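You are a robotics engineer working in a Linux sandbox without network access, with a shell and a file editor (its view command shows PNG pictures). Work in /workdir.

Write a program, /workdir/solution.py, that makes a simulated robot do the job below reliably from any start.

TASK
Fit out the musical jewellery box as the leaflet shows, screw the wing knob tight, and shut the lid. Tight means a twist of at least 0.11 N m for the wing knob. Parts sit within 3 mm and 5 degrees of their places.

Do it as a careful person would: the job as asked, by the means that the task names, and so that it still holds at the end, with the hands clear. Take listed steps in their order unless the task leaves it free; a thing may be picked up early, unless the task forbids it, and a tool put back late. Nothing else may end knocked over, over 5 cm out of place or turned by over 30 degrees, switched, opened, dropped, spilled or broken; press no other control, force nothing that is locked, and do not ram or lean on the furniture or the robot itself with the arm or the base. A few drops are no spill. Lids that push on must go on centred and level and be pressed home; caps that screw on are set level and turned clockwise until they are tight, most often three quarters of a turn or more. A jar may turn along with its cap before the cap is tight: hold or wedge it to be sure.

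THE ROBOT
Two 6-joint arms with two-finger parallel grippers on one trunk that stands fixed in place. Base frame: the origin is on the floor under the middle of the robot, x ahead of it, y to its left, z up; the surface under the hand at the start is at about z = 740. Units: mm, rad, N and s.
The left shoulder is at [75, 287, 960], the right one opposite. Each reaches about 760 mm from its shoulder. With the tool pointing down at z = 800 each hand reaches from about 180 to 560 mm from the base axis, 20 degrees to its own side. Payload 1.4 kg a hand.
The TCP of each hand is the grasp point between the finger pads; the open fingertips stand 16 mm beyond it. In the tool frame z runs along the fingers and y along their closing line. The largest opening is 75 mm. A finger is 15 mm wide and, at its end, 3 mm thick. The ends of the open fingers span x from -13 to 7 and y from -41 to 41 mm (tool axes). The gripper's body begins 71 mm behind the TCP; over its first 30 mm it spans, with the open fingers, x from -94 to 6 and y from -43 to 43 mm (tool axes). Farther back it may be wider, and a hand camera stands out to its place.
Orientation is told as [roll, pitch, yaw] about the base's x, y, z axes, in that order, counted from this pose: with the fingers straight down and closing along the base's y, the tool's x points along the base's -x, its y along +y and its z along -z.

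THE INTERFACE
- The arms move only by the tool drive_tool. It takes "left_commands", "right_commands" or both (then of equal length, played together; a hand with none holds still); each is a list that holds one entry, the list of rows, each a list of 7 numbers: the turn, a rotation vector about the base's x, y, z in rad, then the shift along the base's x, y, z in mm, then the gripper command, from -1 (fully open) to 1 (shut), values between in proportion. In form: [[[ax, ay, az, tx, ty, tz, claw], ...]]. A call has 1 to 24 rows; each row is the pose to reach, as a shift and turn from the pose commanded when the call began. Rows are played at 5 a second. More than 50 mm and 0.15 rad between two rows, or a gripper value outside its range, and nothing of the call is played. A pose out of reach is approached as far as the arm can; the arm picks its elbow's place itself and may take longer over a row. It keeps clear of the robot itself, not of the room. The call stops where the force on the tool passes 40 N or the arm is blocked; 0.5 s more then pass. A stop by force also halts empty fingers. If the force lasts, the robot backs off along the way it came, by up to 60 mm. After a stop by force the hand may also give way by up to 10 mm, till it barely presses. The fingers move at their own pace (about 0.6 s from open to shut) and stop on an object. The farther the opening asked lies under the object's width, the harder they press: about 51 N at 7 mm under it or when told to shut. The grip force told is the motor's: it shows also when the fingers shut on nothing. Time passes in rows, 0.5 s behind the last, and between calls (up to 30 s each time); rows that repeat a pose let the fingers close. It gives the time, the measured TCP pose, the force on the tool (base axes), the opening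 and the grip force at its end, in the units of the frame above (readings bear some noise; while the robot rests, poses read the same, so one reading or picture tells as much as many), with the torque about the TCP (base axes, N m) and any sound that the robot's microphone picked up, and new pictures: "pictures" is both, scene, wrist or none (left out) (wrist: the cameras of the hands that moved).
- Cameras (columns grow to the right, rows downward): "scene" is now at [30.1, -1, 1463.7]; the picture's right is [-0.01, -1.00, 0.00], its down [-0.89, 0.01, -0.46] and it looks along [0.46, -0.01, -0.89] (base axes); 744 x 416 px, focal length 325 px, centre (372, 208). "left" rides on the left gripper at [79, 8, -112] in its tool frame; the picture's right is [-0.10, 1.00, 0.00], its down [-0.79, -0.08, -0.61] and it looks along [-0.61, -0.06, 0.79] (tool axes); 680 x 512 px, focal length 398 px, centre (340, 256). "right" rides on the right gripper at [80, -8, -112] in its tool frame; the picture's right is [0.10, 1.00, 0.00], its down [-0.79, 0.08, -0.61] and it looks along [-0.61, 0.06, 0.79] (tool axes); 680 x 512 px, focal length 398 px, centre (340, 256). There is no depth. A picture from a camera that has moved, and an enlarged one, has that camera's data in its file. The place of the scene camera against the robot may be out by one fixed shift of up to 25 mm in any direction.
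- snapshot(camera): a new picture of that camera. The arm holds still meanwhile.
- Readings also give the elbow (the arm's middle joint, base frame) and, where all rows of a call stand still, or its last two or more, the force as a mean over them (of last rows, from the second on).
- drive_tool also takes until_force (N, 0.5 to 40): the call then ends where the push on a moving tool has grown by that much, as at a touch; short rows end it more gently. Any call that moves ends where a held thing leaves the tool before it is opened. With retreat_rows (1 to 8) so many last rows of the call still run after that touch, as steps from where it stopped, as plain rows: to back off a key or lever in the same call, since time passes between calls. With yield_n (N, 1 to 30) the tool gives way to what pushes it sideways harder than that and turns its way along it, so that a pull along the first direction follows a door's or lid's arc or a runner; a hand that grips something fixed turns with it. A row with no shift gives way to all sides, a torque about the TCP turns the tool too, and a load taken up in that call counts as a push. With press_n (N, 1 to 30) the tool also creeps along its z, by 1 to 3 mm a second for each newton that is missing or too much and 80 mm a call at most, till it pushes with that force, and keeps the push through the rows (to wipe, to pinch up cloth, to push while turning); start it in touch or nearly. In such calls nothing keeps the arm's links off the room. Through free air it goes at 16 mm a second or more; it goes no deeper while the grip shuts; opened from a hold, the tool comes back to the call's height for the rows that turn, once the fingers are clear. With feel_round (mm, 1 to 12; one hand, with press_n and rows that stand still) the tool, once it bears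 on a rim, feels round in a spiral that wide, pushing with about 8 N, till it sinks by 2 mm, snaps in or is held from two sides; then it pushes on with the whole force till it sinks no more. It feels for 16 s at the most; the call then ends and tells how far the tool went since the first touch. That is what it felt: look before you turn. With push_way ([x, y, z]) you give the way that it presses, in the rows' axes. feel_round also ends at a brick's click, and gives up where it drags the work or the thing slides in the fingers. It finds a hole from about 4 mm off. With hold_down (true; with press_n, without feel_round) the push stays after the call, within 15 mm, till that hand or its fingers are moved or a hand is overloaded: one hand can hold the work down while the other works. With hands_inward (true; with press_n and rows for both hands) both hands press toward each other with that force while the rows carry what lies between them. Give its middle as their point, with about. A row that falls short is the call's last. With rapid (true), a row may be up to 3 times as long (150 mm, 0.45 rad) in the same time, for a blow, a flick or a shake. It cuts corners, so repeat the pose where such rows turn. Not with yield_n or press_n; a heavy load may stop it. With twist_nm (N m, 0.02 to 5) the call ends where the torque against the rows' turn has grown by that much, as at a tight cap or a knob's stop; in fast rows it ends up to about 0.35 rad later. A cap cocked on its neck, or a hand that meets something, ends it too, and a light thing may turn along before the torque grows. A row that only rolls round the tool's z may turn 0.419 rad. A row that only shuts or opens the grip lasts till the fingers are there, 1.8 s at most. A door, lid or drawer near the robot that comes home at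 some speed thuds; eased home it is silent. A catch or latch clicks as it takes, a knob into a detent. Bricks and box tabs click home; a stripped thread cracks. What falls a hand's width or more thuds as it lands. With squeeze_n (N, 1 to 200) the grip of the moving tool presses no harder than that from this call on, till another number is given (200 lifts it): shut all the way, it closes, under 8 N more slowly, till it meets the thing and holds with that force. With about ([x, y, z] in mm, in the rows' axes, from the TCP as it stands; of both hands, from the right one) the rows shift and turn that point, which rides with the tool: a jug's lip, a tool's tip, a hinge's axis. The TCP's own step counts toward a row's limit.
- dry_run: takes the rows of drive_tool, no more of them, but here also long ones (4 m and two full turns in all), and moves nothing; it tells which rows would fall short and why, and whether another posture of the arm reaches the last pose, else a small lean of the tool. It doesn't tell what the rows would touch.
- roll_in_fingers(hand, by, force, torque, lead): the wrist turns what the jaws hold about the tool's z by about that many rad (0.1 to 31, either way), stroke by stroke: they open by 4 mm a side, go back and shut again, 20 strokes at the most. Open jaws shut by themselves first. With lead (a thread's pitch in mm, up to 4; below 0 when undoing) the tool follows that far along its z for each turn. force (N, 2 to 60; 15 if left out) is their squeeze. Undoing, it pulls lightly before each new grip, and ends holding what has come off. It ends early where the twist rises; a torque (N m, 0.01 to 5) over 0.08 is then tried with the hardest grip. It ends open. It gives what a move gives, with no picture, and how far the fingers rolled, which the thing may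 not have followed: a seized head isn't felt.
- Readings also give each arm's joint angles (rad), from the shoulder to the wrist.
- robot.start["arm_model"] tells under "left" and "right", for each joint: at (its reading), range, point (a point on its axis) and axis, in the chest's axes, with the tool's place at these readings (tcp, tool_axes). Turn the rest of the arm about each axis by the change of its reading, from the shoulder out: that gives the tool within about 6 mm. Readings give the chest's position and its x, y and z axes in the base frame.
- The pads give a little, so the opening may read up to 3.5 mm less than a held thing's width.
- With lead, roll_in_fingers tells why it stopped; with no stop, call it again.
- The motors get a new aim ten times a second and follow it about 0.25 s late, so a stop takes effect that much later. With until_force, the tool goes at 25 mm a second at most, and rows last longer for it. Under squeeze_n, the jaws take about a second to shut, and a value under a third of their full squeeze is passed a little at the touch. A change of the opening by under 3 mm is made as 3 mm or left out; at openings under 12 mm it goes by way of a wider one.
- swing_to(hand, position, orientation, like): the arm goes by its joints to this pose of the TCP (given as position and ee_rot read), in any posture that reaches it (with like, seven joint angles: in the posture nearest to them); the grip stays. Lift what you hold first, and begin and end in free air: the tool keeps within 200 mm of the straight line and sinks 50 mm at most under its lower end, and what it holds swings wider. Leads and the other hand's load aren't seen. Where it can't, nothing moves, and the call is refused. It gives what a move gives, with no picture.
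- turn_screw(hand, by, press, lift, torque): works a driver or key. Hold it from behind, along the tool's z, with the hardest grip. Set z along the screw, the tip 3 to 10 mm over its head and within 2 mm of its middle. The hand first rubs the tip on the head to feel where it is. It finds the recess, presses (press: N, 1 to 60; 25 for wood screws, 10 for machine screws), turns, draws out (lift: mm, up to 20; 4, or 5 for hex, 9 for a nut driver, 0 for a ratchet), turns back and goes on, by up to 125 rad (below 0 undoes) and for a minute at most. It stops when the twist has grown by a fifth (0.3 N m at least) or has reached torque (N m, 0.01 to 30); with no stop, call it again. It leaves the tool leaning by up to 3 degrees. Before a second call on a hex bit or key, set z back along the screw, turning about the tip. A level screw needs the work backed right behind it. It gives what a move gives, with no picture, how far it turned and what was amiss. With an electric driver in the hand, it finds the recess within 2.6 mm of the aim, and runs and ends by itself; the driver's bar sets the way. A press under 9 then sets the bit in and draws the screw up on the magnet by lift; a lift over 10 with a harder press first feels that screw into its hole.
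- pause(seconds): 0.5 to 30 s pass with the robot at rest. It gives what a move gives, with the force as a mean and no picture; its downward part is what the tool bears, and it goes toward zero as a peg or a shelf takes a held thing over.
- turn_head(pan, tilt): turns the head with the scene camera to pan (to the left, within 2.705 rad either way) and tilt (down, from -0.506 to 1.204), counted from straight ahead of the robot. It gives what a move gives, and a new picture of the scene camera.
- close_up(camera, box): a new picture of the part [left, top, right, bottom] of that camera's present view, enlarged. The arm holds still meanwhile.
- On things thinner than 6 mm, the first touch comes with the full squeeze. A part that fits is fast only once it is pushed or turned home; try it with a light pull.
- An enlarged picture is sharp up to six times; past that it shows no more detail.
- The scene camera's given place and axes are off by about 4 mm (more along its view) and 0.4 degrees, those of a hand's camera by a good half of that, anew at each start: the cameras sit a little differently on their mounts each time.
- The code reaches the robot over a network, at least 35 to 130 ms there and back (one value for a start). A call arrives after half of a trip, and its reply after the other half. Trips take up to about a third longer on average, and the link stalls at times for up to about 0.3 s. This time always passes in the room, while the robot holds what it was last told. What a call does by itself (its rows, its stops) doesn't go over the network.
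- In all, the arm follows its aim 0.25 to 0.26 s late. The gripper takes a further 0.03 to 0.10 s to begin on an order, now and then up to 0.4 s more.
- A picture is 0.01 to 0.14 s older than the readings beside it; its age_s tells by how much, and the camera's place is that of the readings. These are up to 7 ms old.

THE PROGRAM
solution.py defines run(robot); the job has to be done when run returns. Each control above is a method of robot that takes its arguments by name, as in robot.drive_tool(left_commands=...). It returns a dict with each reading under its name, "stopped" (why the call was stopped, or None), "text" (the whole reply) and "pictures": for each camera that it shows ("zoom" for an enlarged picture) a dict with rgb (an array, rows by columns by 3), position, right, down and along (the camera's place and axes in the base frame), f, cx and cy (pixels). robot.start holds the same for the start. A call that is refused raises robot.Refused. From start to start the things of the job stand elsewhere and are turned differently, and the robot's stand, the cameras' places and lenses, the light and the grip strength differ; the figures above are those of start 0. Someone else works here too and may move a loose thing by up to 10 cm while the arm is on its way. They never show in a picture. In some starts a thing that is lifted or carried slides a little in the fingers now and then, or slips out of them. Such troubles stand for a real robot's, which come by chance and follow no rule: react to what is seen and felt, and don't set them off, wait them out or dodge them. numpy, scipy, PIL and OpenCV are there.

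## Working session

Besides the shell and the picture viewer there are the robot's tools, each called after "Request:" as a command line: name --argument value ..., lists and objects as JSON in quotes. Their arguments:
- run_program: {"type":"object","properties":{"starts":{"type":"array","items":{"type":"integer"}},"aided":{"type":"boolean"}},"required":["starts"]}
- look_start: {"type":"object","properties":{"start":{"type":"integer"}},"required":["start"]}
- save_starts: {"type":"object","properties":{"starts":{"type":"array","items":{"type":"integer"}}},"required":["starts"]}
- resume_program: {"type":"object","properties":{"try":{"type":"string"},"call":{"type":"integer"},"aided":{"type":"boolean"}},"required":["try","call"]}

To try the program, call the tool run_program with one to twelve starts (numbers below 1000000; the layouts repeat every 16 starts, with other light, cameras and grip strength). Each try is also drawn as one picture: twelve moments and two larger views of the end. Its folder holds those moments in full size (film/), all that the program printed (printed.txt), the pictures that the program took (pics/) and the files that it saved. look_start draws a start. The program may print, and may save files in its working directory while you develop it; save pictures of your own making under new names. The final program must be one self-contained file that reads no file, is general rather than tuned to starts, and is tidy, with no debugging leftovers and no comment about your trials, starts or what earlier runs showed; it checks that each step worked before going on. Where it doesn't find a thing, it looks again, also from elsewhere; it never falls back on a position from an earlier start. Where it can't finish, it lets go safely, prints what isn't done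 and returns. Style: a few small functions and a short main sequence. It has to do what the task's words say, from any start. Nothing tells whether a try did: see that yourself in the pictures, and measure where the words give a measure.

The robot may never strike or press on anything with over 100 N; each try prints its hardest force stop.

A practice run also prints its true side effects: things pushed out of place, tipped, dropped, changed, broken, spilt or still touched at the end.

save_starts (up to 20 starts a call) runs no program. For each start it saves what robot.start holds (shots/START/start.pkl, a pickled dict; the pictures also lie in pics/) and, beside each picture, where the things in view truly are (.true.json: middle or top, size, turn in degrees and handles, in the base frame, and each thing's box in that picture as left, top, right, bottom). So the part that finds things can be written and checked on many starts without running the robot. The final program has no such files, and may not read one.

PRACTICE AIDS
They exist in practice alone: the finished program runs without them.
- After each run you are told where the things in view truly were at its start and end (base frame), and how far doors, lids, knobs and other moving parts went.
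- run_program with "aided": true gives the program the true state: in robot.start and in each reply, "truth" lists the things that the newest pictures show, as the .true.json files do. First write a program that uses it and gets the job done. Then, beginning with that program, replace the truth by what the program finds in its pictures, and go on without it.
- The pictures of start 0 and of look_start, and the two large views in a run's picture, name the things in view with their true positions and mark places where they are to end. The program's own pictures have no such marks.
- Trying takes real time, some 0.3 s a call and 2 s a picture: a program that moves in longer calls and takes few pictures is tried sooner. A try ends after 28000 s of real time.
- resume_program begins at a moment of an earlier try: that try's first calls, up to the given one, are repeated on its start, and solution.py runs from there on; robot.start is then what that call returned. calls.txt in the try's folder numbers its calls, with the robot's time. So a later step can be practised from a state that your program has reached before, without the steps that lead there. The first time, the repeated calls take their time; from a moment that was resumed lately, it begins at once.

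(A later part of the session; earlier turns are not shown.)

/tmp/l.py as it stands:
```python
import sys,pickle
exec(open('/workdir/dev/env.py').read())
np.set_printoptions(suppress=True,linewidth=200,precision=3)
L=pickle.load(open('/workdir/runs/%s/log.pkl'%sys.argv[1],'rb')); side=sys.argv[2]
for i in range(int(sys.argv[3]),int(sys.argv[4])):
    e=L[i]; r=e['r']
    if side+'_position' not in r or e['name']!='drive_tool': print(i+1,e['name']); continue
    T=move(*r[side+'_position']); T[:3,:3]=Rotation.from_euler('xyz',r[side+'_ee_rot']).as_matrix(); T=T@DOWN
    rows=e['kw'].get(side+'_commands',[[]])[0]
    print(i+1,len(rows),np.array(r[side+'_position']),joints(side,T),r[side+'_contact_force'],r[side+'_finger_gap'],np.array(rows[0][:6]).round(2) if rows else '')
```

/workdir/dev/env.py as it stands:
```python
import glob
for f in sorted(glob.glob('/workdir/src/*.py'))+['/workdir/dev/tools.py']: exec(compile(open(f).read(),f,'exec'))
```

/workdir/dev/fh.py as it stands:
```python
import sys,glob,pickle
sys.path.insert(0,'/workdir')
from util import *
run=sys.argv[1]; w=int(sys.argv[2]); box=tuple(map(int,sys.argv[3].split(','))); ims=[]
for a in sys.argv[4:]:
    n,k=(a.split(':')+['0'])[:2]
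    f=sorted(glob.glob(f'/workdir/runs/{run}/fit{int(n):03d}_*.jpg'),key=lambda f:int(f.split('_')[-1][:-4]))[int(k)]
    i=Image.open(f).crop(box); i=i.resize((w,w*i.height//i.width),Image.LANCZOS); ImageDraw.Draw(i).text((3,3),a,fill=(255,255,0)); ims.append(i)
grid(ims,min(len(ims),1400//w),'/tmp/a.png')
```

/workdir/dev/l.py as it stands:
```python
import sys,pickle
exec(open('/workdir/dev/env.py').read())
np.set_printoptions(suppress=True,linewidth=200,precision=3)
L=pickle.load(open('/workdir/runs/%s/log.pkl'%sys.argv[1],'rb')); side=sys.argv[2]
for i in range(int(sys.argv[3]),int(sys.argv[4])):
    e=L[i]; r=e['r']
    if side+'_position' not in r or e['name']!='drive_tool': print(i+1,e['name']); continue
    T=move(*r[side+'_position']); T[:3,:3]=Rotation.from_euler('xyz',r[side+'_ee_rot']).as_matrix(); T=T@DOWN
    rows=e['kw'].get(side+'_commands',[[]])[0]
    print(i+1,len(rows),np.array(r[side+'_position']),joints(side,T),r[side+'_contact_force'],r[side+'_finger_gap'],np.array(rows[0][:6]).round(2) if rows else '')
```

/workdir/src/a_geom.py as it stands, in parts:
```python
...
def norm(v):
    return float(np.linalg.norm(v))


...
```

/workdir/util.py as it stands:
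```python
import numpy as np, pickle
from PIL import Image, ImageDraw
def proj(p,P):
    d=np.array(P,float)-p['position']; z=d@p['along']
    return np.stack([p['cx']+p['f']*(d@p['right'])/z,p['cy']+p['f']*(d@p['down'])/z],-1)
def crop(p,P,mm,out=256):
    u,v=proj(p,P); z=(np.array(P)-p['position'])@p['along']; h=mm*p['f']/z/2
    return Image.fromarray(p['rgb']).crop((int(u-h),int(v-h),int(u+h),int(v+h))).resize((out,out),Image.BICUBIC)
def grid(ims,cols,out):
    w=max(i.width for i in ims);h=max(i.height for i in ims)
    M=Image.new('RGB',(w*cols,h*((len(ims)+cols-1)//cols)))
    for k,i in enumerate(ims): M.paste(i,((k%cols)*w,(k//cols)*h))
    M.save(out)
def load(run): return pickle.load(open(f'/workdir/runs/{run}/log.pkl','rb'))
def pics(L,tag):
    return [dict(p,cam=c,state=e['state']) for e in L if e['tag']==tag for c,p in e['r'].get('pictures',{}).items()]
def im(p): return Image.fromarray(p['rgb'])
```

```bash
cd /workdir && sed -n '/STEP screw on/,/strokes/p' runs/050_start132/notes.txt | grep -vE " (aims|CHECKPOINT|learn|survey) " | cut -c1-140 | sed -n 1,100p
```

```text
332 465s STEP screw on the wing knob
332 465s way wing knob 23.53 [('left', 10, 12, 44, 0), ('right', 0, 4, 20, 0)]
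336 481s sight wing knob 0.60 [-10.3 -6.8 -3.4 -0.2 -0.1 -0.0]
338 483s sight wing knob 0.59 [0.1 -1.0 0.4 0.0 0.0 -0.3]
344 490s peck [6.8 -2.8 10.3 -0.8 -2.0 0.1] [-0.3 -0.3 0.2 -0.1 -0.1 -0.0] 9.90 [-0.12, 0.17, -0.03]
346 491s sight wing knob 0.58 [0.5 0.8 -0.5 0.0 -0.0 -0.3]
350 496s seize 10.80 12
353 500s held 0.64 [1.1 -0.1 1.0 0.2 0.7 -0.6]
353 500s way wing knob 23.26 [('left', False, 12, 0, 0), ('right', 0, 4, 20, 0)]
355 511s held 0.52 [1.1 -0.1 1.0 0.2 0.6 -0.6]
360 520s pass 0.38 [1.3 4.1 -0.2 -0.9 -0.9 1.0]
362 522s pass 0.37 [1.1 1.7 -0.9 -0.1 -0.1 -0.0]
368 531s foot 0 [-4.58  0.11 11.57]
371 534s seize 3.10 4
375 542s held 0.58 [-1.5 0.0 -0.3 -0.1 0.8 -0.2]
378 549s slid 0.45 0.47 [-2.0 -0.0 1.4 -0.0 0.3 0.0]
378 549s held 0.45 [-1.1 -0.1 -0.2 -0.0 0.3 -0.0]
386 560s peck [4.9 4.7 11.9 1.2 -1.2 0.0] [-1.2 -1.1 -2.5 -0.3 0.4 0.0] 4.90 [0.03, 0.01, 0.0]
390 565s way wing knob 6.52 [('left', 30, 4, 36, 0), ('left', 30, 4, 20, 0)]
397 581s sight wing knob 0.56 [-4.2 -9.9 -1.9 -0.1 -0.1 0.4]
399 583s sight wing knob 0.51 [-1.6 -1.9 0.7 0.0 0.1 -0.2]
406 592s seize 10.50 4
406 592s TROUBLE the fingers missed the wing knob
430 634s way wing knob 8.52 [('left', 30, 4, 36, 0), ('left', 30, 4, 20, 0)]
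437 652s sight wing knob 0.54 [1.7 -7.9 -0.3 -0.1 -0.1 0.1]
439 654s sight wing knob 0.54 [-1.0 -0.8 1.0 0.1 0.1 0.3]
446 662s seize 10.50 4
446 662s TROUBLE the fingers missed the wing knob
470 703s way wing knob 9.30 [('left', 30, 4, 36, 0), ('left', 30, 4, 20, 0)]
477 721s sight wing knob 0.52 [1.9 -7.1 -1.3 -0.3 -0.3 0.3]
479 724s sight wing knob 0.53 [-2.0 -1.4 1.2 0.0 -0.0 0.2]
484 730s seize 10.50 4
484 730s TROUBLE the fingers missed the wing knob
508 771s way wing knob 9.98 [('left', 30, 4, 36, 0), ('left', 30, 4, 20, 0)]
515 789s sight wing knob 0.51 [1.8 -4.6 1.7 -0.3 -0.0 -0.3]
517 791s sight wing knob 0.52 [-0.7 -0.4 0.5 -0.1 -0.0 -0.3]
523 799s seize 3.10 4
526 803s held 0.66 [-1.6 -0.0 -0.4 0.1 -0.2 0.1]
526 803s way wing knob 6.42 [('left', False, 4, 0, 0), ('left', 30, 4, 20, 0)]
529 809s held 0.79 [-1.7 -0.1 -0.4 -0.0 -0.4 0.1]
529 809s sight box 0.68 [-0.2 1.2 -1.3 0.5 0.1 0.3]
532 814s held 0.70 [-1.4 -0.1 -0.7 -0.1 0.3 -0.2]
532 814s sight box 0.66 [-0.1 1.6 0.0 0.1 -0.0 0.0]
545 829s peck [-2.0 0.0 3.8 -0.1 -0.2 -0.1] [-3.6 1.4 -1.8 0.1 0.3 -0.1] 3.50 [-0.04, 0.0, -0.02]
559 844s peck [-0.5 0.0 4.4 -0.4 -0.8 -0.1] [-1.3 1.0 0.9 -0.3 -0.4 -0.0] 4.00 [0.0, 0.1, -0.04]
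569 855s peck [1.4 -0.6 4.7 -0.6 -1.2 -0.2] [0.2 -0.1 0.8 -0.5 -0.9 -0.2] 5.20 [0.02, 0.1, -0.02]
571 859s peck [1.5 -0.5 3.8 -0.6 -1.1 -0.1] [0.8 0.0 0.6 -0.5 -0.9 -0.1] 5.10 [0.05, 0.05, 0.02]
581 870s peck [1.3 -1.3 5.3 -0.4 -0.8 0.0] [0.2 -0.1 0.7 -0.3 -0.4 -0.0] 3.60 [0.02, 0.07, -0.01]
583 874s peck [1.1 -0.6 4.4 -0.3 -0.8 0.1] [-0.3 0.1 0.8 -0.3 -0.5 0.0] 5.00 [0.0, 0.09, 0.0]
592 884s peck [1.3 -0.7 3.4 -0.7 -1.2 0.1] [1.0 0.4 0.8 -0.6 -1.1 0.3] 4.10 [0.06, 0.08, 0.01]
596 893s held 0.54 [-0.2 0.0 0.1 -0.1 0.0 -0.0]
596 893s sight box 0.64 [1.2 -0.9 1.9 -0.1 -0.1 0.2]
607 906s peck [2.2 -0.6 6.7 -0.2 -0.4 -0.1] [0.3 0.9 -1.2 0.1 0.3 0.0] 4.10 [0.0, 0.05, 0.02]
616 917s peck [0.7 -0.3 3.9 -0.3 -0.7 -0.1] [-0.2 0.5 -0.1 -0.2 -0.4 -0.0] 4.50 [0.01, 0.1, 0.04]
630 932s peck [-0.2 -1.1 2.7 -0.3 -0.7 -0.0] [-0.7 -0.7 -0.2 -0.2 -0.5 -0.0] 4.00 [0.06, 0.05, -0.02]
644 947s peck [2.4 -0.8 8.5 -0.9 -1.9 -0.1] [-0.2 -0.3 -0.3 -0.5 -1.1 -0.1] 4.40 [0.05, 0.05, 0.01]
658 962s peck [0.9 -1.0 2.3 -0.7 -1.3 -0.0] [-0.1 -0.4 -0.2 -0.6 -1.1 -0.1] 5.00 [0.04, 0.08, -0.02]
663 969s peck [1.0 -0.9 3.7 -0.4 -0.9 -0.1] [0.0 -0.6 -0.3 -0.3 -0.6 -0.1] 4.50 [0.03, 0.06, 0.02]
672 979s peck [0.6 -0.5 3.9 -0.5 -1.0 0.0] [-0.8 0.5 -0.4 -0.3 -0.6 0.1] 3.60 [0.02, 0.08, 0.01]
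676 988s held 0.55 [-0.2 -0.0 0.3 0.0 -0.4 -0.0]
676 988s sight box 0.64 [0.1 0.1 -0.1 0.0 0.0 -0.1]
690 1005s peck [0.2 -0.0 4.0 -0.5 -0.8 0.1] [-2.4 2.2 -6.8 0.0 0.2 0.1] 2.80 [0.03, 0.09, -0.01]
692 1008s TROUBLE the wing knob does not go in
694 1010s held 0.66 [-0.4 -0.1 0.3 0.0 -0.4 -0.1]
694 1010s way wing knob 15.48 [('left', False, 4, 0, 0), ('left', 30, 4, 20, 0)]
697 1014s held 0.73 [-0.4 0.0 0.3 0.0 -0.4 0.0]
697 1014s sight box 0.69 [-1.0 -1.4 -1.7 0.2 0.1 -0.2]
700 1019s held 0.63 [0.1 -0.0 0.1 -0.0 0.0 -0.0]
700 1019s sight box 0.65 [-0.7 -0.1 -0.2 -0.1 0.0 -0.1]
704 1025s peck [3.2 -1.5 12.2 -0.2 -0.2 -0.0] [0.8 0.6 1.0 0.3 0.8 0.1] 5.50 [0.0, 0.09, -0.03]
718 1041s peck [2.0 -0.5 2.8 -0.3 -0.9 0.1] [1.6 0.3 0.4 -0.3 -0.6 0.1] 4.90 [0.01, 0.07, 0.01]
724 1048s peck [1.1 -0.3 4.0 -0.2 -0.4 -0.0] [-0.3 0.7 -1.3 0.0 0.1 0.0] 5.10 [0.01, 0.04, 0.02]
726 1053s held 0.73 [0.0 -0.1 0.3 -0.0 0.9 -0.0]
726 1053s sight box 0.74 [2.0 0.7 -0.0 -0.6 0.0 0.2]
726 1053s thread 100 [0.4 0.0 1.4 1.5 0.7 -99.5] [-6.8, 2.0, 2.9]
731 1060s sight box 0.74 [0.6 -0.8 2.1 -0.3 -0.3 -0.0]
731 1060s inspect wing knob 0.66 [-0.4 -0.2 -0.3 0.1 -0.1 1.4]
731 1060s proud -0.30
731 1060s strokes left 20.00 -110.00
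```

```bash
cd /workdir && awk '/STEP fit the short/{c++} c>=1' runs/050_start133/notes.txt | sed -n '1,/STEP fit the movement/p' | grep -E " (STEP|way|peck|miss|TROUBLE|release|down|inspect) " | cut -c1-130 | awk 'NR<42 || NR>104'
```

```text
59 101s STEP fit the short divider
59 101s way short divider 1.04 [('right', 0, 5.1, 37.1, 0), ('right', 0, 5.1, 21.1, 0)]
84 135s way short divider 0.83 [('right', False, 5.1, 0, 0), ('right', 0, 5.1, 21.1, 0)]
95 151s peck [6.1 1.6 10.9 0.6 -1.9 -0.0] [2.1 0.1 3.6 -0.0 -0.2 0.0] 9.70 [-0.04, 0.23, -0.02]
96 151s miss -1 [2.13 0.3  3.66] [-0.56 -0.09  0.  ]
106 164s peck [4.1 1.2 6.8 0.6 -2.0 -0.2] [0.3 -0.4 0.4 0.2 -0.7 -0.3] 7.70 [-0.04, 0.08, -0.02]
107 164s miss -1 [ 0.63 -0.33  3.38] [ 0.51 -0.1   0.  ]
112 173s peck [5.3 1.9 9.4 0.7 -2.1 -0.1] [0.2 -0.5 -0.4 0.0 -0.2 -0.2] 7.40 [-0.07, 0.1, 0.01]
113 173s miss -1 [1.02 0.58 3.42] [ 1.16 -0.01  0.  ]
117 181s peck [5.1 1.5 8.6 0.6 -1.6 0.0] [-0.2 -0.7 -0.7 -0.1 0.4 -0.1] 7.90 [-0.03, 0.12, -0.02]
118 181s miss -1 [-0.19 -0.73  3.26] [ 0.45 -0.    0.  ]
122 188s peck [5.2 1.9 8.8 0.5 -1.3 0.2] [-0.3 -0.4 -0.9 -0.2 0.8 0.3] 7.30 [-0.07, 0.09, -0.03]
123 188s miss -1 [-0.39  0.66  3.2 ] [ 0.22 -0.35  0.  ]
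127 196s peck [4.5 1.6 7.9 0.2 -1.0 0.0] [-0.7 0.0 -0.9 -0.3 0.6 0.1] 6.80 [-0.05, 0.12, 0.04]
128 196s miss -1 [0.22 1.59 3.12] [-0.1  -0.12  0.  ]
134 205s peck [4.1 1.1 7.4 0.2 -0.8 -0.1] [-1.2 -0.7 -1.2 -0.3 0.8 -0.0] 5.90 [0.01, 0.12, -0.03]
135 205s miss -1 [-0.05 -1.06  3.08] [-1.18  0.03  0.  ]
143 216s peck [4.0 1.6 7.5 0.3 -0.9 0.1] [-0.7 -0.9 -1.3 -0.3 0.9 0.0] 7.10 [-0.04, 0.13, -0.01]
144 216s miss -1 [ 0.43 -1.61  3.07] [-1.99 -0.15  0.  ]
152 228s peck [3.1 1.2 6.0 0.3 -1.1 0.0] [-0.9 -0.3 -0.8 -0.2 0.3 -0.1] 7.60 [-0.05, 0.12, -0.03]
153 228s miss -1 [1.37 1.72 2.88] [-2.21  0.13  0.  ]
165 244s peck [3.4 0.9 6.4 0.3 -1.1 -0.1] [-0.8 -0.7 -0.9 -0.2 0.5 -0.2] 7.30 [-0.01, 0.13, 0.02]
166 244s miss -1 [ 1.53 -0.96  2.96] [-2.94 -0.19  0.  ]
175 256s peck [4.8 1.1 8.6 0.5 -1.4 -0.1] [-0.4 -1.5 -0.9 -0.1 0.7 -0.3] 7.10 [-0.06, 0.13, -0.01]
176 256s miss -1 [3.31 1.44 2.98] [-1.73 -1.16  0.  ]
188 271s peck [3.4 1.2 5.8 0.3 -0.9 0.1] [-0.3 -0.2 -1.3 -0.2 0.7 -0.0] 7.30 [-0.04, 0.11, -0.02]
189 271s miss -1 [2.78 3.19 2.83] [-1.66 -0.28  0.  ]
199 285s peck [4.9 1.8 9.3 0.3 -1.0 -0.1] [-1.0 -0.2 -1.5 -0.3 1.0 -0.1] 6.30 [-0.03, 0.13, -0.03]
200 285s miss -1 [0.85 0.13 2.55] [-3.5  -0.05  0.  ]
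207 295s peck [4.8 2.0 9.0 0.3 -0.8 -0.0] [-1.1 -0.5 -1.0 -0.3 1.0 -0.2] 7.40 [-0.03, 0.14, -0.01]
208 295s miss -1 [ 1.75 -1.23  2.65] [-4.15  0.3   0.  ]
214 305s peck [3.5 0.8 6.3 0.2 -0.8 -0.1] [-0.1 -1.1 -0.9 -0.2 0.7 0.0] 5.90 [-0.03, 0.13, 0.0]
215 305s miss -1 [3.1  1.68 2.74] [-3.34 -0.74  0.  ]
220 314s peck [3.8 1.7 6.9 0.2 -0.9 -0.2] [-0.8 -0.2 -1.1 -0.2 0.5 -0.3] 6.90 [-0.04, 0.12, 0.02]
221 314s miss -1 [3.51 0.5  2.66] [-3.38  0.35  0.  ]
222 317s TROUBLE the short divider does not go in
224 319s way short divider 9.82 [('right', False, 5.1, 0, 0), ('right', 0, 5.1, 21.1, 0)]
233 332s peck [5.4 1.8 10.5 0.5 -1.2 -0.0] [0.6 -0.2 1.7 -0.3 0.9 -0.0] 9.50 [-0.03, 0.14, -0.04]
234 332s miss -1 [0.56 0.98 2.61] [-1.37  0.69  0.  ]
244 346s peck [4.0 0.8 6.7 0.4 -1.3 -0.0] [-0.4 -1.0 -0.9 -0.2 0.3 -0.1] 6.60 [-0.05, 0.1, -0.05]
245 346s miss -1 [ 1.83 -1.73  2.58] [ 1.03 -1.07  0.  ]
487 662s TROUBLE the short divider does not go in
499 679s peck [5.7 -1.5 12.7 -0.2 -1.3 0.1] [0.5 0.1 1.9 0.1 0.2 0.2] 5.10 [0.23, -0.08, 0.03]
524 726s way short divider 9.05 [('right', 30, 5.1, 37.1, 0), ('right', 30, 5.1, 21.1, 0)]
537 744s way short divider 7.94 [('right', False, 5.1, 0, 0), ('right', 30, 5.1, 21.1, 0)]
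556 768s peck [-1.5 -1.5 6.3 -0.3 0.4 -0.1] [-3.5 -1.7 -5.9 -0.7 1.5 0.0] 2.10 [0.0, 0.04, -0.01]
557 770s down 0 [-2.3 -1.4 5.2 -0.3 0.4 -0.1] [0.07, -0.39, 0.0]
558 772s down 3 [-2.4 -1.4 4.7 -0.2 0.3 0.0] [0.03, -0.05, 0.0]
560 772s release [-3.9 -0.5 4.5 -0.5 0.8 0.1]
566 781s inspect short divider 0.85 [0.3 0.4 0.3 0.4 0.3 0.2]
566 781s STEP fit the short divider
566 781s way short divider 1.23 [('right', 0, 5.1, 37.1, 0), ('right', 0, 5.1, 21.1, 0)]
581 802s way short divider 0.90 [('right', False, 5.1, 0, 0), ('right', 0, 5.1, 21.1, 0)]
596 821s peck [6.0 3.3 12.0 0.8 -1.7 0.1] [-1.2 -0.9 -8.9 -0.4 1.0 -0.1] 0.50 [0.0, 0.01, -0.03]
597 823s down 0 [0.1 0.3 0.7 0.2 -0.2 0.0] [0.01, 0.01, -0.03]
599 824s release [0.8 -0.6 0.9 0.4 -0.1 -0.2]
605 833s inspect short divider 0.84 [-0.1 0.3 1.7 -0.3 -1.1 0.4]
605 833s STEP fit the movement
```

```bash
cd /workdir && sed -n '1,/STEP fit the short/p' runs/050_start133/notes.txt | tail -14 | cut -c1-130; grep -E "^(9[0-9]|10[0-7]|22[4-9]|5[3-6][0-9]) " runs/050_start133/notes.txt | grep -E "held|sight" | cut -c1-100; python3 dev/fh.py 050_start133 700 0,0,680,400 107:0 107:1 221:0 560:0
```

```text
41 79s sight box 0.68 [-2.1 -0.8 -2.5 -0.4 -0.1 -0.4]
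44 82s held 0.71 [1.6 -0.0 0.5 0.4 0.2 0.0]
44 82s sight box 0.68 [-0.5 0.7 -0.1 -0.2 -0.1 0.3]
44 82s aims [0. 0. 0.] [0. 0. 0.]
50 90s peck [4.4 3.1 9.6 0.9 -1.3 0.2] [-1.2 -0.6 -7.8 -0.3 0.7 0.1] 1.80 [-0.01, 0.01, -0.08]
51 92s down 0 [-0.3 -0.8 0.3 -0.1 -0.1 -0.1] [-0.16, 0.02, -0.02]
53 93s held 0.74 [1.7 0.0 0.5 0.4 0.0 0.0]
53 93s sight box 0.65 [0.3 -0.3 0.2 0.0 -0.1 -0.2]
53 93s release [-0.5 -0.6 0.3 0.0 0.0 0.1]
59 101s sight box 0.69 [-0.1 -0.9 0.0 0.0 0.3 -0.0]
59 101s inspect long divider 0.79 [-0.6 -0.8 1.0 -0.3 -0.2 -0.1]
59 101s proud 1.57
59 101s CHECKPOINT 1 59
59 101s STEP fit the short divider
90 144s held 0.34 [0.7 0.0 -0.0 0.2 -0.0 -0.0]
90 144s sight box 0.68 [-0.3 0.6 0.3 0.1 0.0 -0.0]
96 151s held 0.34 [0.7 0.0 0.0 0.2 -0.0 -0.0]
96 151s sight box 0.68 [-0.0 -0.6 -0.4 -0.0 0.0 0.0]
98 154s held 0.34 [0.5 0.0 -0.0 0.2 -0.0 0.0]
98 154s sight box 0.68 [0.3 0.3 0.5 0.1 -0.1 -0.0]
107 164s held 0.35 [1.0 0.0 0.0 0.2 -0.0 0.0]
107 164s sight box 0.69 [-0.7 -0.3 -0.3 -0.0 0.1 -0.1]
224 319s held 0.31 [0.0 -0.1 -0.1 0.1 0.0 0.1]
227 323s held 0.33 [0.8 -0.1 0.1 0.2 -0.0 0.1]
227 323s sight box 0.67 [0.1 1.0 0.3 -0.1 -0.1 0.2]
530 736s sight short divider 0.74 [0.1 0.1 -1.2 0.0 0.2 -0.1]
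537 744s held 0.66 [-0.8 -0.2 0.6 -0.2 -0.2 0.5]
540 750s held 0.66 [-1.0 -0.2 -0.3 -0.3 -0.5 0.4]
540 750s sight box 0.66 [-0.3 -1.4 -3.7 -0.3 0.0 -0.2]
543 754s held 0.72 [-1.2 -0.3 0.2 0.2 -0.6 0.2]
543 754s sight box 0.64 [-0.0 -0.1 -0.1 -0.0 0.0 0.0]
560 772s held 0.82 [-0.6 -0.2 0.7 0.1 -0.0 0.1]
560 772s sight box 0.61 [1.9 -1.2 -0.2 0.2 -0.0 -0.1]
566 781s sight box 0.70 [0.1 1.2 0.2 -0.0 -0.1 0.2]
```

View /tmp/a.png

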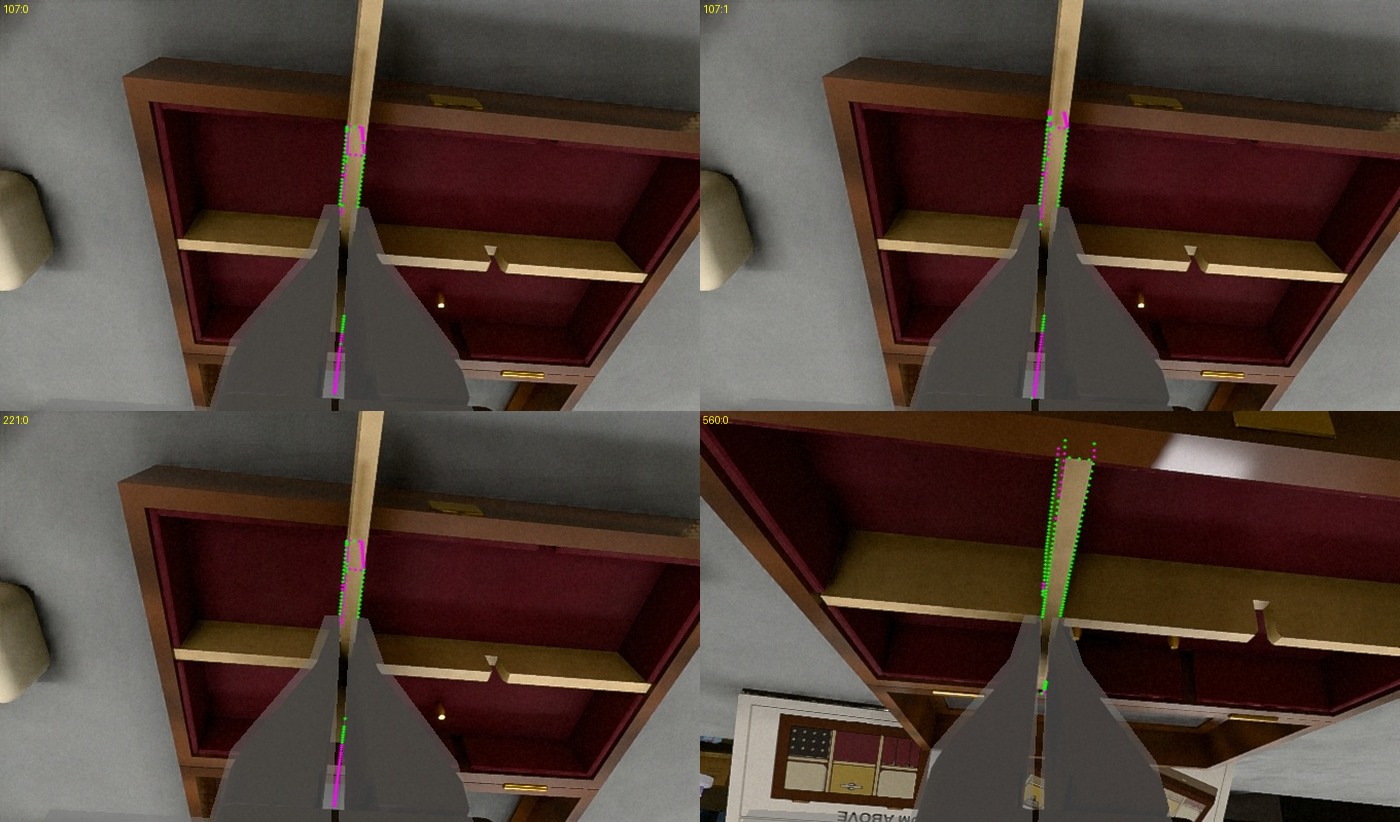

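```bash
cd /workdir && awk '$1>=59 && $1<=90' runs/050_start133/notes.txt | cut -c1-110; sed -n 1,22p runs/050_start133/notes.txt | cut -c1-110; ls runs/050_start133/ | grep -E "fit0[6-8]" | tr '\n' ' '; cat src/c_fit.py | sed -n '95,190p'
```

```text
59 101s sight box 0.69 [-0.1 -0.9 0.0 0.0 0.3 -0.0]
59 101s inspect long divider 0.79 [-0.6 -0.8 1.0 -0.3 -0.2 -0.1]
59 101s proud 1.57
59 101s CHECKPOINT 1 59
59 101s STEP fit the short divider
59 101s way short divider 1.04 [('right', 0, 5.1, 37.1, 0), ('right', 0, 5.1, 21.1, 0)]
63 110s sight rack 0.63 [-2.9 -3.5 0.7 0.1 -0.1 -0.1]
65 112s sight short divider 0.75 [0.6 -0.7 0.3 0.0 -0.0 0.4]
81 131s seize 4.00 5.10
84 135s slid 0.31 0.35 [2.8 0.0 1.0 0.2 -7.0 0.3]
84 135s held 0.31 [1.0 0.1 0.2 0.0 -0.1 -0.1]
84 135s way short divider 0.83 [('right', False, 5.1, 0, 0), ('right', 0, 5.1, 21.1, 0)]
87 140s slid 0.34 0.36 [1.0 -0.0 -1.7 0.1 -0.7 -0.0]
87 140s held 0.34 [0.7 -0.0 0.0 0.1 -0.0 0.0]
87 140s sight box 0.68 [-0.5 0.7 -1.3 -0.2 0.3 0.1]
90 144s slid 0.34 0.38 [1.2 -0.1 -1.5 0.4 -1.4 0.1]
90 144s held 0.34 [0.7 0.0 -0.0 0.2 -0.0 -0.0]
90 144s sight box 0.68 [-0.3 0.6 0.3 0.1 0.0 -0.0]
90 144s aims [0. 0. 0.] [0. 0. 0.]
0 0s CHECKPOINT 0 0
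0 0s STEP fit the long divider
13 13s survey []
18 36s learn left 0.70 [8.0 2.9 5.1 0.4 -2.2 -1.1]
24 51s learn right 0.70 [-5.4 -1.9 -8.7 -1.7 3.5 0.1]
24 51s way long divider 1.13 [('right', 0, 5.1, 37.1, 0), ('right', 0, 5.1, 21.1, 0)]
28 59s sight rack 0.64 [-1.7 1.5 2.0 0.7 0.0 -0.4]
30 62s sight long divider 0.69 [-1.3 1.0 0.4 0.0 0.1 0.2]
34 67s seize 4.00 5.10
37 71s held 0.59 [1.6 0.0 0.4 0.2 0.1 0.0]
37 71s way long divider 0.83 [('right', False, 5.1, 0, 0), ('right', 0, 5.1, 21.1, 0)]
41 79s held 0.71 [1.7 -0.1 0.4 0.4 0.1 0.0]
41 79s sight box 0.68 [-2.1 -0.8 -2.5 -0.4 -0.1 -0.4]
44 82s held 0.71 [1.6 -0.0 0.5 0.4 0.2 0.0]
44 82s sight box 0.68 [-0.5 0.7 -0.1 -0.2 -0.1 0.3]
44 82s aims [0. 0. 0.] [0. 0. 0.]
50 90s peck [4.4 3.1 9.6 0.9 -1.3 0.2] [-1.2 -0.6 -7.8 -0.3 0.7 0.1] 1.80 [-0.01, 0.01, -0.08]
51 92s down 0 [-0.3 -0.8 0.3 -0.1 -0.1 -0.1] [-0.16, 0.02, -0.02]
53 93s held 0.74 [1.7 0.0 0.5 0.4 0.0 0.0]
53 93s sight box 0.65 [0.3 -0.3 0.2 0.0 -0.1 -0.2]
53 93s release [-0.5 -0.6 0.3 0.0 0.0 0.1]
59 101s sight box 0.69 [-0.1 -0.9 0.0 0.0 0.3 -0.0]
fit063_13.jpg fit065_14.jpg fit084_15.jpg fit084_16.jpg fit087_17.jpg fit087_18.jpg fit087_19.jpg     fine = np.clip(0.5 * (a - c) / (a - 2 * b + c - 1e-9), -0.5, 0.5)
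    return offsets[best] + fine, (peak * strength[:, 1:-1])[rows, best]


def refine(views, shape, T, spread, reaches=(10, 6, 4, 3, 2), prior=None):
    """Draws a posed shape onto the edges in the views.

    spread is the prior's doubt in mm and rad and, where a seventh is given, the pixels by which blur may swell the outline.
    Gives the pose, the share of its outline that is borne out, and the pose's information matrix."""
    prior = T if prior is None else prior
    belief = np.diag(1 / np.r_[spread, 1e-4][:7] ** 2)
    support, information = 0.0, belief
    for reach in reaches:
        rows, offsets, sure = [], [], []
        for view in views:
            _, points, uv, normal = outline(view, shape, T)
            if len(uv):
                offset, weight = match_edges(view, uv, normal, reach)
                local = apply(inv(view.pose), points)
                slope = np.c_[normal, -(normal * local[:, :2]).sum(1) / local[:, 2]] * view.f / local[:, 2:]
                slope = slope @ view.pose[:3, :3].T
                rows.append(np.c_[slope, np.cross(points - T[:3, 3], slope), np.ones(len(uv))])
                offsets.append(offset)
                sure.append(weight * rarity(normal)[1])
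        if sum(map(len, rows)) < 10:
            return T, 0.0, belief[:6, :6]
        rows, offsets, sure = np.vstack(rows), np.concatenate(offsets), np.concatenate(sure)
        d, back = np.zeros(7), np.r_[between(T, prior), 0]
        for scale in reach * np.array([0.7, 0.45, 0.3, 0.22]):
            weight = sure / (1 + ((offsets - rows @ d) / scale) ** 2) ** 2 / max(1.0, 2 * scale) ** 2
            information = belief + rows.T @ (rows * weight[:, None])
            d = np.linalg.solve(information, rows.T @ (weight * offsets) + belief @ back)
        support = float(np.mean(sure * np.exp(-0.5 * (offsets - rows @ d) ** 2)))
        T = nudge(T, d[:6])
    return T, support, information[:6, :6]


def slide_onto(view, shape, T, reach, turns=(0.0,), grain=1.2, keep=3):
    """The best few poses among those that are T slid across the view and turned about the vertical."""
    poses = [nudge(T, np.array([0, 0, 0, 0, 0, angle])) for angle in turns]
    drawn = [(M, *outline(view, shape, M)[1:]) for M in poses]
    drawn = [item for item in drawn if len(item[1]) > 10]
    if not drawn:
        return []
    scale = view.f / np.mean([apply(inv(view.pose), points)[:, 2].mean() for _, points, _, _ in drawn])
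    cell = max(1.0, grain * scale)
    n = int(np.ceil(reach * scale / cell))
    spanned = np.vstack([uv for _, _, uv, _ in drawn])
    corner = spanned.min(0) - (n + 2) * cell
    grid = corner + cell * np.moveaxis(np.indices((np.ptp(spanned, axis=0) / cell).astype(int) + 2 * n + 6), 0, -1)
    grid = grid.transpose(1, 0, 2).astype(np.float32)
    tone = cv2.remap(cv2.GaussianBlur(view.tone, (0, 0), 0.45 * cell), grid, None, cv2.INTER_LINEAR)
    seen = ndimage.minimum_filter(cv2.remap(view.mask.astype(np.uint8), grid, None, cv2.INTER_NEAREST), 5) > 0
    gy, gx = np.gradient(tone, axis=(0, 1))
    slopes = np.array([contrast(gx * np.cos(a) + gy * np.sin(a)) for a in np.arange(8) * np.pi / 8])
    maps = np.maximum(slopes - np.roll(slopes, 4, 0) - 0.006, 0)
    maps = np.where(seen, maps / (maps + 0.04), 0.2).astype(np.float32)
    windows = np.lib.stride_tricks.sliding_window_view(maps, (2 * n + 1, 2 * n + 1), (1, 2))
    found = []
    for M, _, uv, normal in drawn:
        thin = 1 + len(uv) // 300
        col, row = (np.round((uv[::thin] - corner) / cell).astype(int) - n).T
        sector, weight = rarity(normal[::thin])
        score = np.average(windows[sector, row, col], axis=0, weights=weight)
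        for r, c in np.argwhere((score == ndimage.maximum_filter(score, 5)) & (score > 0.75 * score.max())):
            found.append((score[r, c], move(*view.pose[:3, :2] @ (c - n, r - n) * cell / scale) @ M))
    return [M for _, M in sorted(found, key=lambda item: -item[0])[:keep]]


def locate(view, shape, T, spread, reach, variants=((0,) * 6,)):
    """The best fit of a shape within reach mm of T, or of T nudged by one of the variants, and its support."""
    def best(guesses):
        rough = sorted((refine([view], shape, M, spread, (9, 6, 4), T) for M in guesses), key=lambda fit: -fit[1])
        return max((refine([view], shape, M, spread, (4, 3, 2, 2), T) for M, _, _ in rough[:3]), key=lambda fit: fit[1])

    grain = max(0.8, shape.radius / 60)
    starts = [nudge(T, np.array(d)) for d in variants]
    fit = best([T] + [M for start in starts for M in slide_onto(view, shape, start, reach, grain=grain, keep=2)])
    for _ in range(3):
        rival = best(neighbours(view, shape, fit[0], fit[2])) if fit[1] else fit
        if rival[1] < fit[1] + 0.01:
            break
        fit = rival
    return fit[:2]


def neighbours(view, shape, T, information):
    """Poses that put the outline some pixels away, since a fit may have caught on an edge next to the right one."""
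    _, points, uv, normal = outline(view, shape, T)
    units = np.array([1, 1, 1, *[1 / shape.radius] * 3])
    for way in np.linalg.eigh(information * units * units[:, None])[1].T * units:
        moved = view.project(apply(nudge(T, way) @ inv(T), points)) - uv
        size = min(1 / (np.sqrt(np.mean((moved * normal).sum(1) ** 2)) + 1e-6), 0.012 * shape.radius + 0.2)
        yield from (nudge(T, pixels * size * way) for pixels in (-12, -5, 5, 12))
```

```bash
cd /workdir && python3 dev/l.py 050_start133 right 63 84; python3 dev/fh.py 050_start133 460 0,0,680,512 63:0 65:0 84:0
```

```text
64 5 [221.2  18.8 783.9] [0.98  0.625 1.827 0.751 1.569 1.408] [0.6, 0.0, 1.2] 37.0 [ 0.    0.   -0.01 -1.13 -1.27 -9.82]
65 snapshot
66 5 [272.6  14.8 772.2] [0.871 0.746 1.666 0.8   1.583 1.276] [-3.2, -3.3, 2.6] 37.0 [-0.   -0.    0.01 27.08 -0.88 -1.49]
67 4 [272.3  14.6 772.7] [0.87  0.743 1.668 0.801 1.579 1.281] [1.6, 2.4, -0.2] 37.0 [ -0.01   0.02   0.03 -25.38  10.52   4.63]
68 4 [270.1  13.8 773. ] [0.869 0.744 1.669 0.809 1.572 1.288] [0.4, 0.7, -0.2] 37.0 [ -0.02   0.02   0.03 -26.46   9.65   1.48]
69 4 [266.7  13.9 773.1] [0.876 0.744 1.669 0.819 1.572 1.302] [1.4, 0.3, -0.1] 37.0 [ -0.02   0.02   0.03 -26.71   8.59   1.23]
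70 2 [262.6  14.6 772.4] [0.886 0.748 1.666 0.826 1.573 1.299] [1.4, 1.9, -0.1] 37.0 [ -0.05   0.03   0.07 -30.98  16.54   1.85]
71 4 [259.3  11.6 772. ] [0.886 0.749 1.671 0.839 1.57  1.307] [-0.9, 0.0, -0.1] 37.0 [ -0.02   0.02   0.04 -24.84   8.86   0.89]
72 2 [254.6  13.6 773.7] [0.9   0.749 1.663 0.854 1.57  1.306] [1.1, 0.4, 0.3] 37.0 [ -0.05   0.04   0.07 -25.11  14.62   1.77]
73 4 [249.8  12.2 772.7] [0.906 0.751 1.668 0.863 1.568 1.321] [0.9, 0.0, -0.6] 37.0 [ -0.02   0.02   0.04 -26.27  10.3    1.81]
74 2 [248.4  13.8 771.7] [0.913 0.765 1.648 0.879 1.569 1.315] [1.1, 1.3, -0.7] 37.0 [ -0.04   0.03   0.07 -16.92  17.97   0.68]
75 2 [252.5  16.4 770.3] [0.909 0.792 1.608 0.902 1.569 1.303] [0.2, 1.3, -0.8] 37.0 [-0.02  0.02  0.07 -3.34 22.05  0.32]
76 2 [261.9  27.5 774. ] [0.907 0.798 1.571 0.893 1.568 1.296] [2.9, 3.6, 4.1] 37.0 [-0.02  0.02  0.06 -1.92 23.13 -0.02]
77 2 [254.4  26.4 773.8] [0.92  0.791 1.585 0.899 1.568 1.313] [-1.9, -3.1, -0.4] 37.0 [ -0.    -0.01   0.06 -38.74  21.24  14.7 ]
78 2 [252.   30.5 777.5] [0.933 0.791 1.568 0.916 1.571 1.311] [0.6, 1.9, -0.8] 37.0 [ -0.06   0.03   0.05 -31.26   9.16   2.05]
79 1 [252.1  29.6 776.5] [0.931 0.791 1.574 0.911 1.571 1.311] [0.3, 0.0, 0.4] 37.0 [-0.   -0.    0.01 -2.4   4.1   3.7 ]
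80 1 [250.7  28.  777. ] [0.931 0.792 1.572 0.921 1.57  1.309] [0.2, 0.5, 0.0] 4.0 [0. 0. 0. 0. 0. 0.]
81 1 [250.7  28.  777. ] [0.931 0.792 1.572 0.921 1.57  1.309] [1.2, 0.7, 1.2] 4.0 [0. 0. 0. 0. 0. 0.]
82 5 [249.7  26.1 783.6] [0.93  0.78  1.566 0.949 1.568 1.309] [0.1, 0.0, -2.0] 4.0 [ 0.01 -0.    0.    2.01  1.95 11.38]
83 8 [230.6  14.1 836.3] [0.972 0.521 1.749 0.934 1.614 1.412] [5.2, 3.3, -2.2] 4.0 [ -0.     0.    -0.01 -10.28  -6.03  -3.84]
84 snapshot
```

View /tmp/a.png

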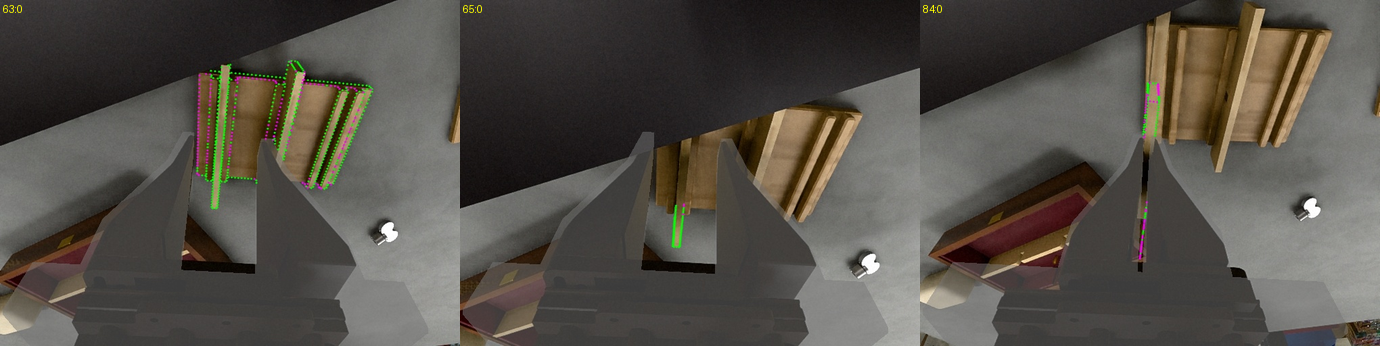

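```bash
cd /workdir && ls runs/050_start141/stray*.jpg runs/050_start136/stray*.jpg | tr '\n' ' '; awk '$1>=790 && $1<=830' runs/050_start141/notes.txt | cut -c1-120; ls runs/050_start137/pics | sed -n '28,50p' | tr '\n' ' '; python3 - <<'E'
import sys; sys.path.insert(0,'/workdir')
from util import *
ims=[Image.open('runs/050_start141/stray827.jpg'),Image.open('runs/050_start141/stray840.jpg'),Image.open('runs/050_start136/stray1202.jpg')]
grid([i.crop((0,0,1360,400)) for i in ims],1,'/tmp/a.png')
E
```

```text
runs/050_start136/stray1202.jpg runs/050_start136/stray1215.jpg runs/050_start136/stray1225.jpg runs/050_start136/stray1238.jpg runs/050_start141/stray1092.jpg runs/050_start141/stray1123.jpg runs/050_start141/stray1218.jpg runs/050_start141/stray1249.jpg runs/050_start141/stray827.jpg runs/050_start141/stray840.jpg runs/050_start141/stray871.jpg runs/050_start141/stray966.jpg runs/050_start141/stray997.jpg 790 1211s sight ring roll 0.90 [-4.2 0.8 0.5 -0.4 -0.4 0.1]
792 1213s sight ring roll 0.90 [0.6 -0.5 0.2 -0.1 -0.1 0.2]
798 1221s seize 46.70 53
801 1224s held 0.89 [0.3 0.0 -0.5 0.1 -0.8 0.0]
801 1224s way ring roll 3.82 [('right', False, 53, 0, 0), ('right', 1, 53, 69, 10)]
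804 1234s held 0.77 [0.3 0.1 -0.6 0.1 -1.1 0.0]
804 1234s sight box 0.73 [-0.5 -3.7 -0.4 -0.2 0.7 0.2]
807 1238s held 0.70 [0.5 -0.0 -0.7 0.1 -0.8 0.1]
807 1238s sight box 0.72 [-0.9 1.5 -0.3 0.1 0.1 0.1]
807 1238s aims [0. 0. 0.] [0. 0. 0.]
814 1247s peck [3.6 4.4 9.5 2.1 -1.6 0.1] [-2.5 -5.0 -6.1 -0.4 0.1 0.0] 1.50 [0.01, 0.03, -0.05]
814 1248s STOPPED stopped in row 4 (right hand): the held thing left the tool; the commanded pose is now the measured on
815 1248s TROUBLE the ring roll has slipped out
821 1255s sight box 0.75 [0.9 -0.1 1.1 0.1 0.2 0.1]
827 1273s sight box 0.60 [-0.4 1.8 3.2 -0.2 0.1 -0.5]
827 1273s rummage ring roll 0.47 [-30.4 100.4 19.4 86.8 -1.5 0.9]
827 1273s way ring roll inf None
827 1273s way ring roll inf None
827 1273s way ring roll inf None
827 1273s TROUBLE no hand can take the ring roll
019_left.png 020_left.json 020_left.png 027_right.json 027_right.png 028_right.json 028_right.png 036_left.json 036_left.png 038_left.json 038_left.png 047_left.json 047_left.png 051_left.json 051_left.png 054_left.json 054_left.png 063_left.json 063_left.png 065_left.json 065_left.png 087_left.json 087_left.png 
```

View /tmp/a.png

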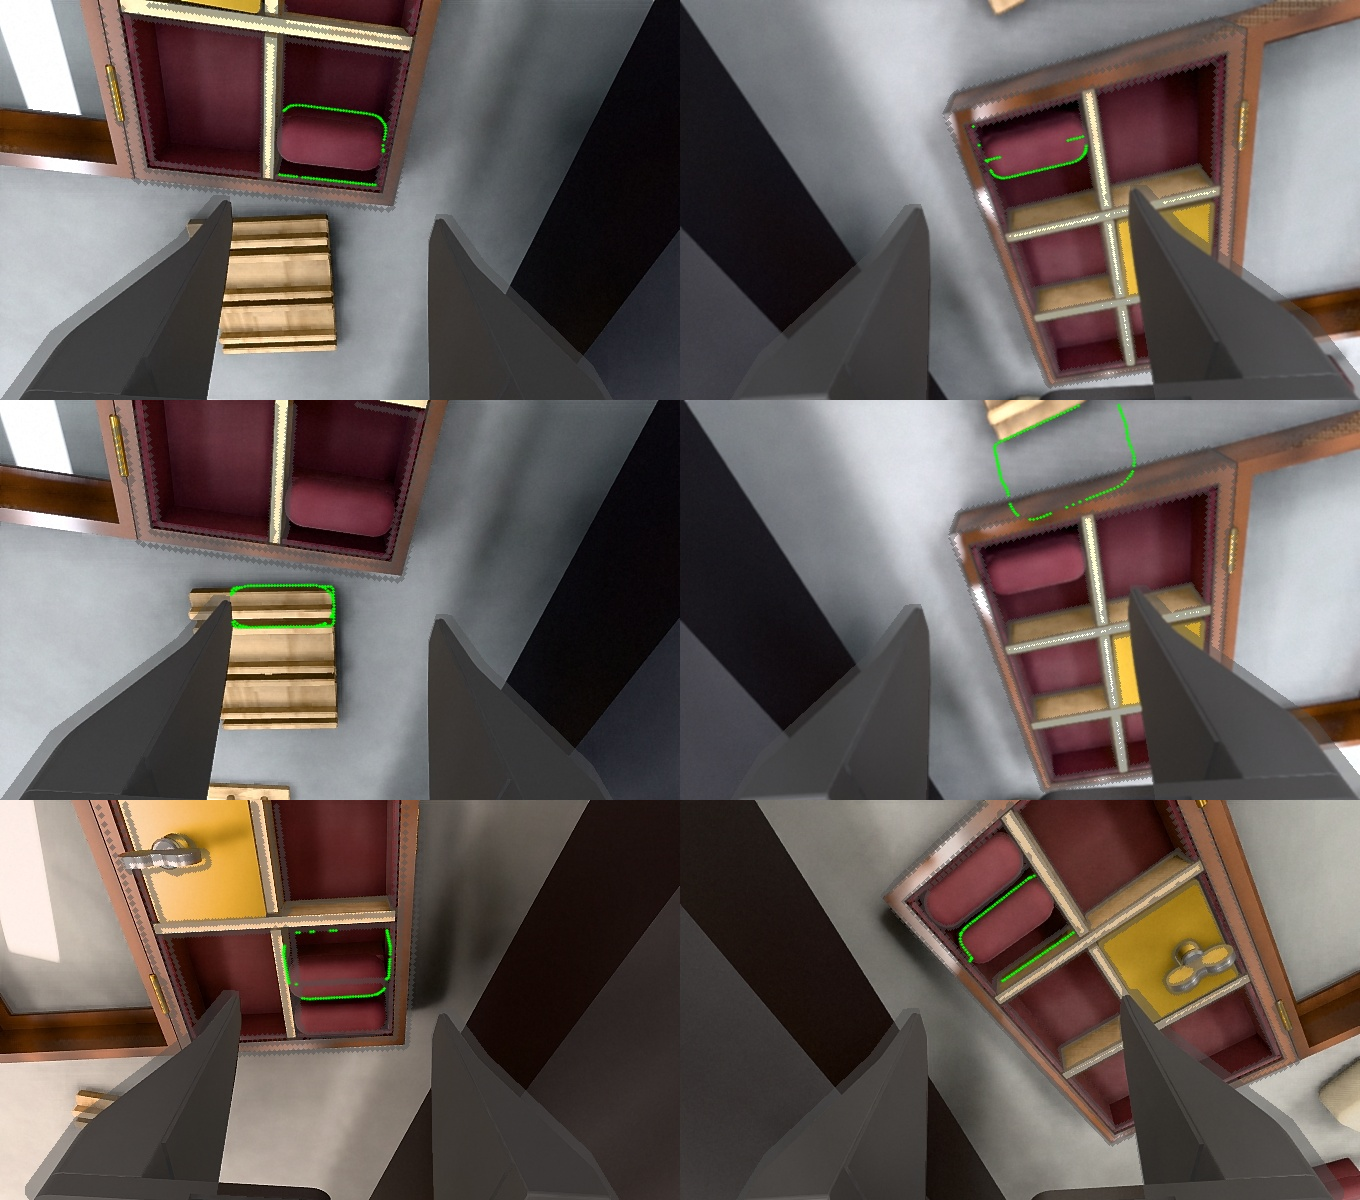

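```bash
cd /workdir && cat > dev/slips.py <<'E'
import pickle,glob,numpy as np,sys,os
tot=0
for run in sorted(glob.glob('/workdir/runs/0[2-9]*_start*')):
    if not os.path.exists(run+'/log.pkl') or int(run.split('/')[-1][:3])<int(sys.argv[1]): continue
    try: L=pickle.load(open(run+'/log.pkl','rb'))
    except Exception: continue
    tot+=1
    for i,e in enumerate(L):
        if 'left the tool' not in str(e['r'].get('stopped')): continue
        s=[k for k in e['kw'] if 'commands' in k]
        if not s: continue
        s=s[0][:-9]; rows=e['kw'][s+'_commands'][0]
        if rows[-1][6]<0.99 or len(rows)==1 and not any(rows[0][:6]): continue
        j=i
        while j>0 and not('squeeze_n' in L[j]['kw'] and s+'_commands' in L[j]['kw']): j-=1
        P=np.array([x['r'][s+'_position'] for x in L[j:i+1] if s+'_position' in x['r']])
        print(run[-12:],i+1,s[0],'gap',L[j]['r'][s+'_finger_gap'],'sq',L[j]['kw'].get('squeeze_n'),'calls',i-j,'t %.0f'%(e['r']['time']-L[j]['r']['time']),'path %.0f'%np.linalg.norm(np.diff(P,axis=0),axis=1).sum(),'z0 %.0f z %.0f'%(P[0,2],P[-1,2]),e['r']['stopped'][8:17],len(rows),e['r'].get('sound'))
print(tot)
E
python3 dev/slips.py 28; grep -lE "slipped" runs/04[4-9]*/notes.txt runs/050*/notes.txt | while read f; do echo $f $(grep -E "TROUBLE.*slipped" $f | cut -d' ' -f1,4-); done
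```

```text
s/030_start9 216 r gap 24.8 sq 50 calls 2 t 4 path 44 z0 770 z 813 in row 5  8 None
s/031_start9 94 r gap 24.8 sq 50 calls 2 t 3 path 41 z0 769 z 808 in row 5  8 None
/039_start31 343 r gap 61.0 sq 25 calls 2 t 4 path 67 z0 759 z 826 in row 8  8 None
/046_start67 150 r gap 24.8 sq 50 calls 2 t 4 path 67 z0 769 z 834 in row 8  8 None
/046_start67 234 l gap 61.4 sq 25 calls 13 t 58 path 126 z0 768 z 848 in row 6  24 None
/047_start80 58 l gap 4.0 sq 50 calls 18 t 25 path 420 z0 776 z 806 in row 1  4 None
049_start114 736 r gap 42.2 sq 5 calls 2 t 4 path 66 z0 776 z 842 in row 7  7 None
050_start133 625 r gap 24.8 sq 50 calls 4 t 5 path 70 z0 770 z 840 in row 1  4 None
050_start137 97 r gap 4.0 sq 50 calls 2 t 4 path 64 z0 778 z 841 in row 8  8 None
050_start141 300 l gap 10.8 sq 30 calls 1 t 2 path 8 z0 765 z 773 in row 5  5 None
050_start141 815 r gap 46.7 sq 5 calls 17 t 28 path 461 z0 774 z 796 in row 4  6 None
67
runs/044_start43/notes.txt 24 the ring roll has slipped 199 the ring roll has slipped
runs/045_start52/notes.txt 363 the earring pad has slipped
runs/049_start114/notes.txt 736 the ring roll has slipped out
runs/050_start133/notes.txt 624 the movement has slipped
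runs/050_start136/notes.txt 974 the ring roll has slipped
runs/050_start137/notes.txt 97 the short divider has slipped out
runs/050_start141/notes.txt 300 the wing knob has slipped out 815 the ring roll has slipped out
```

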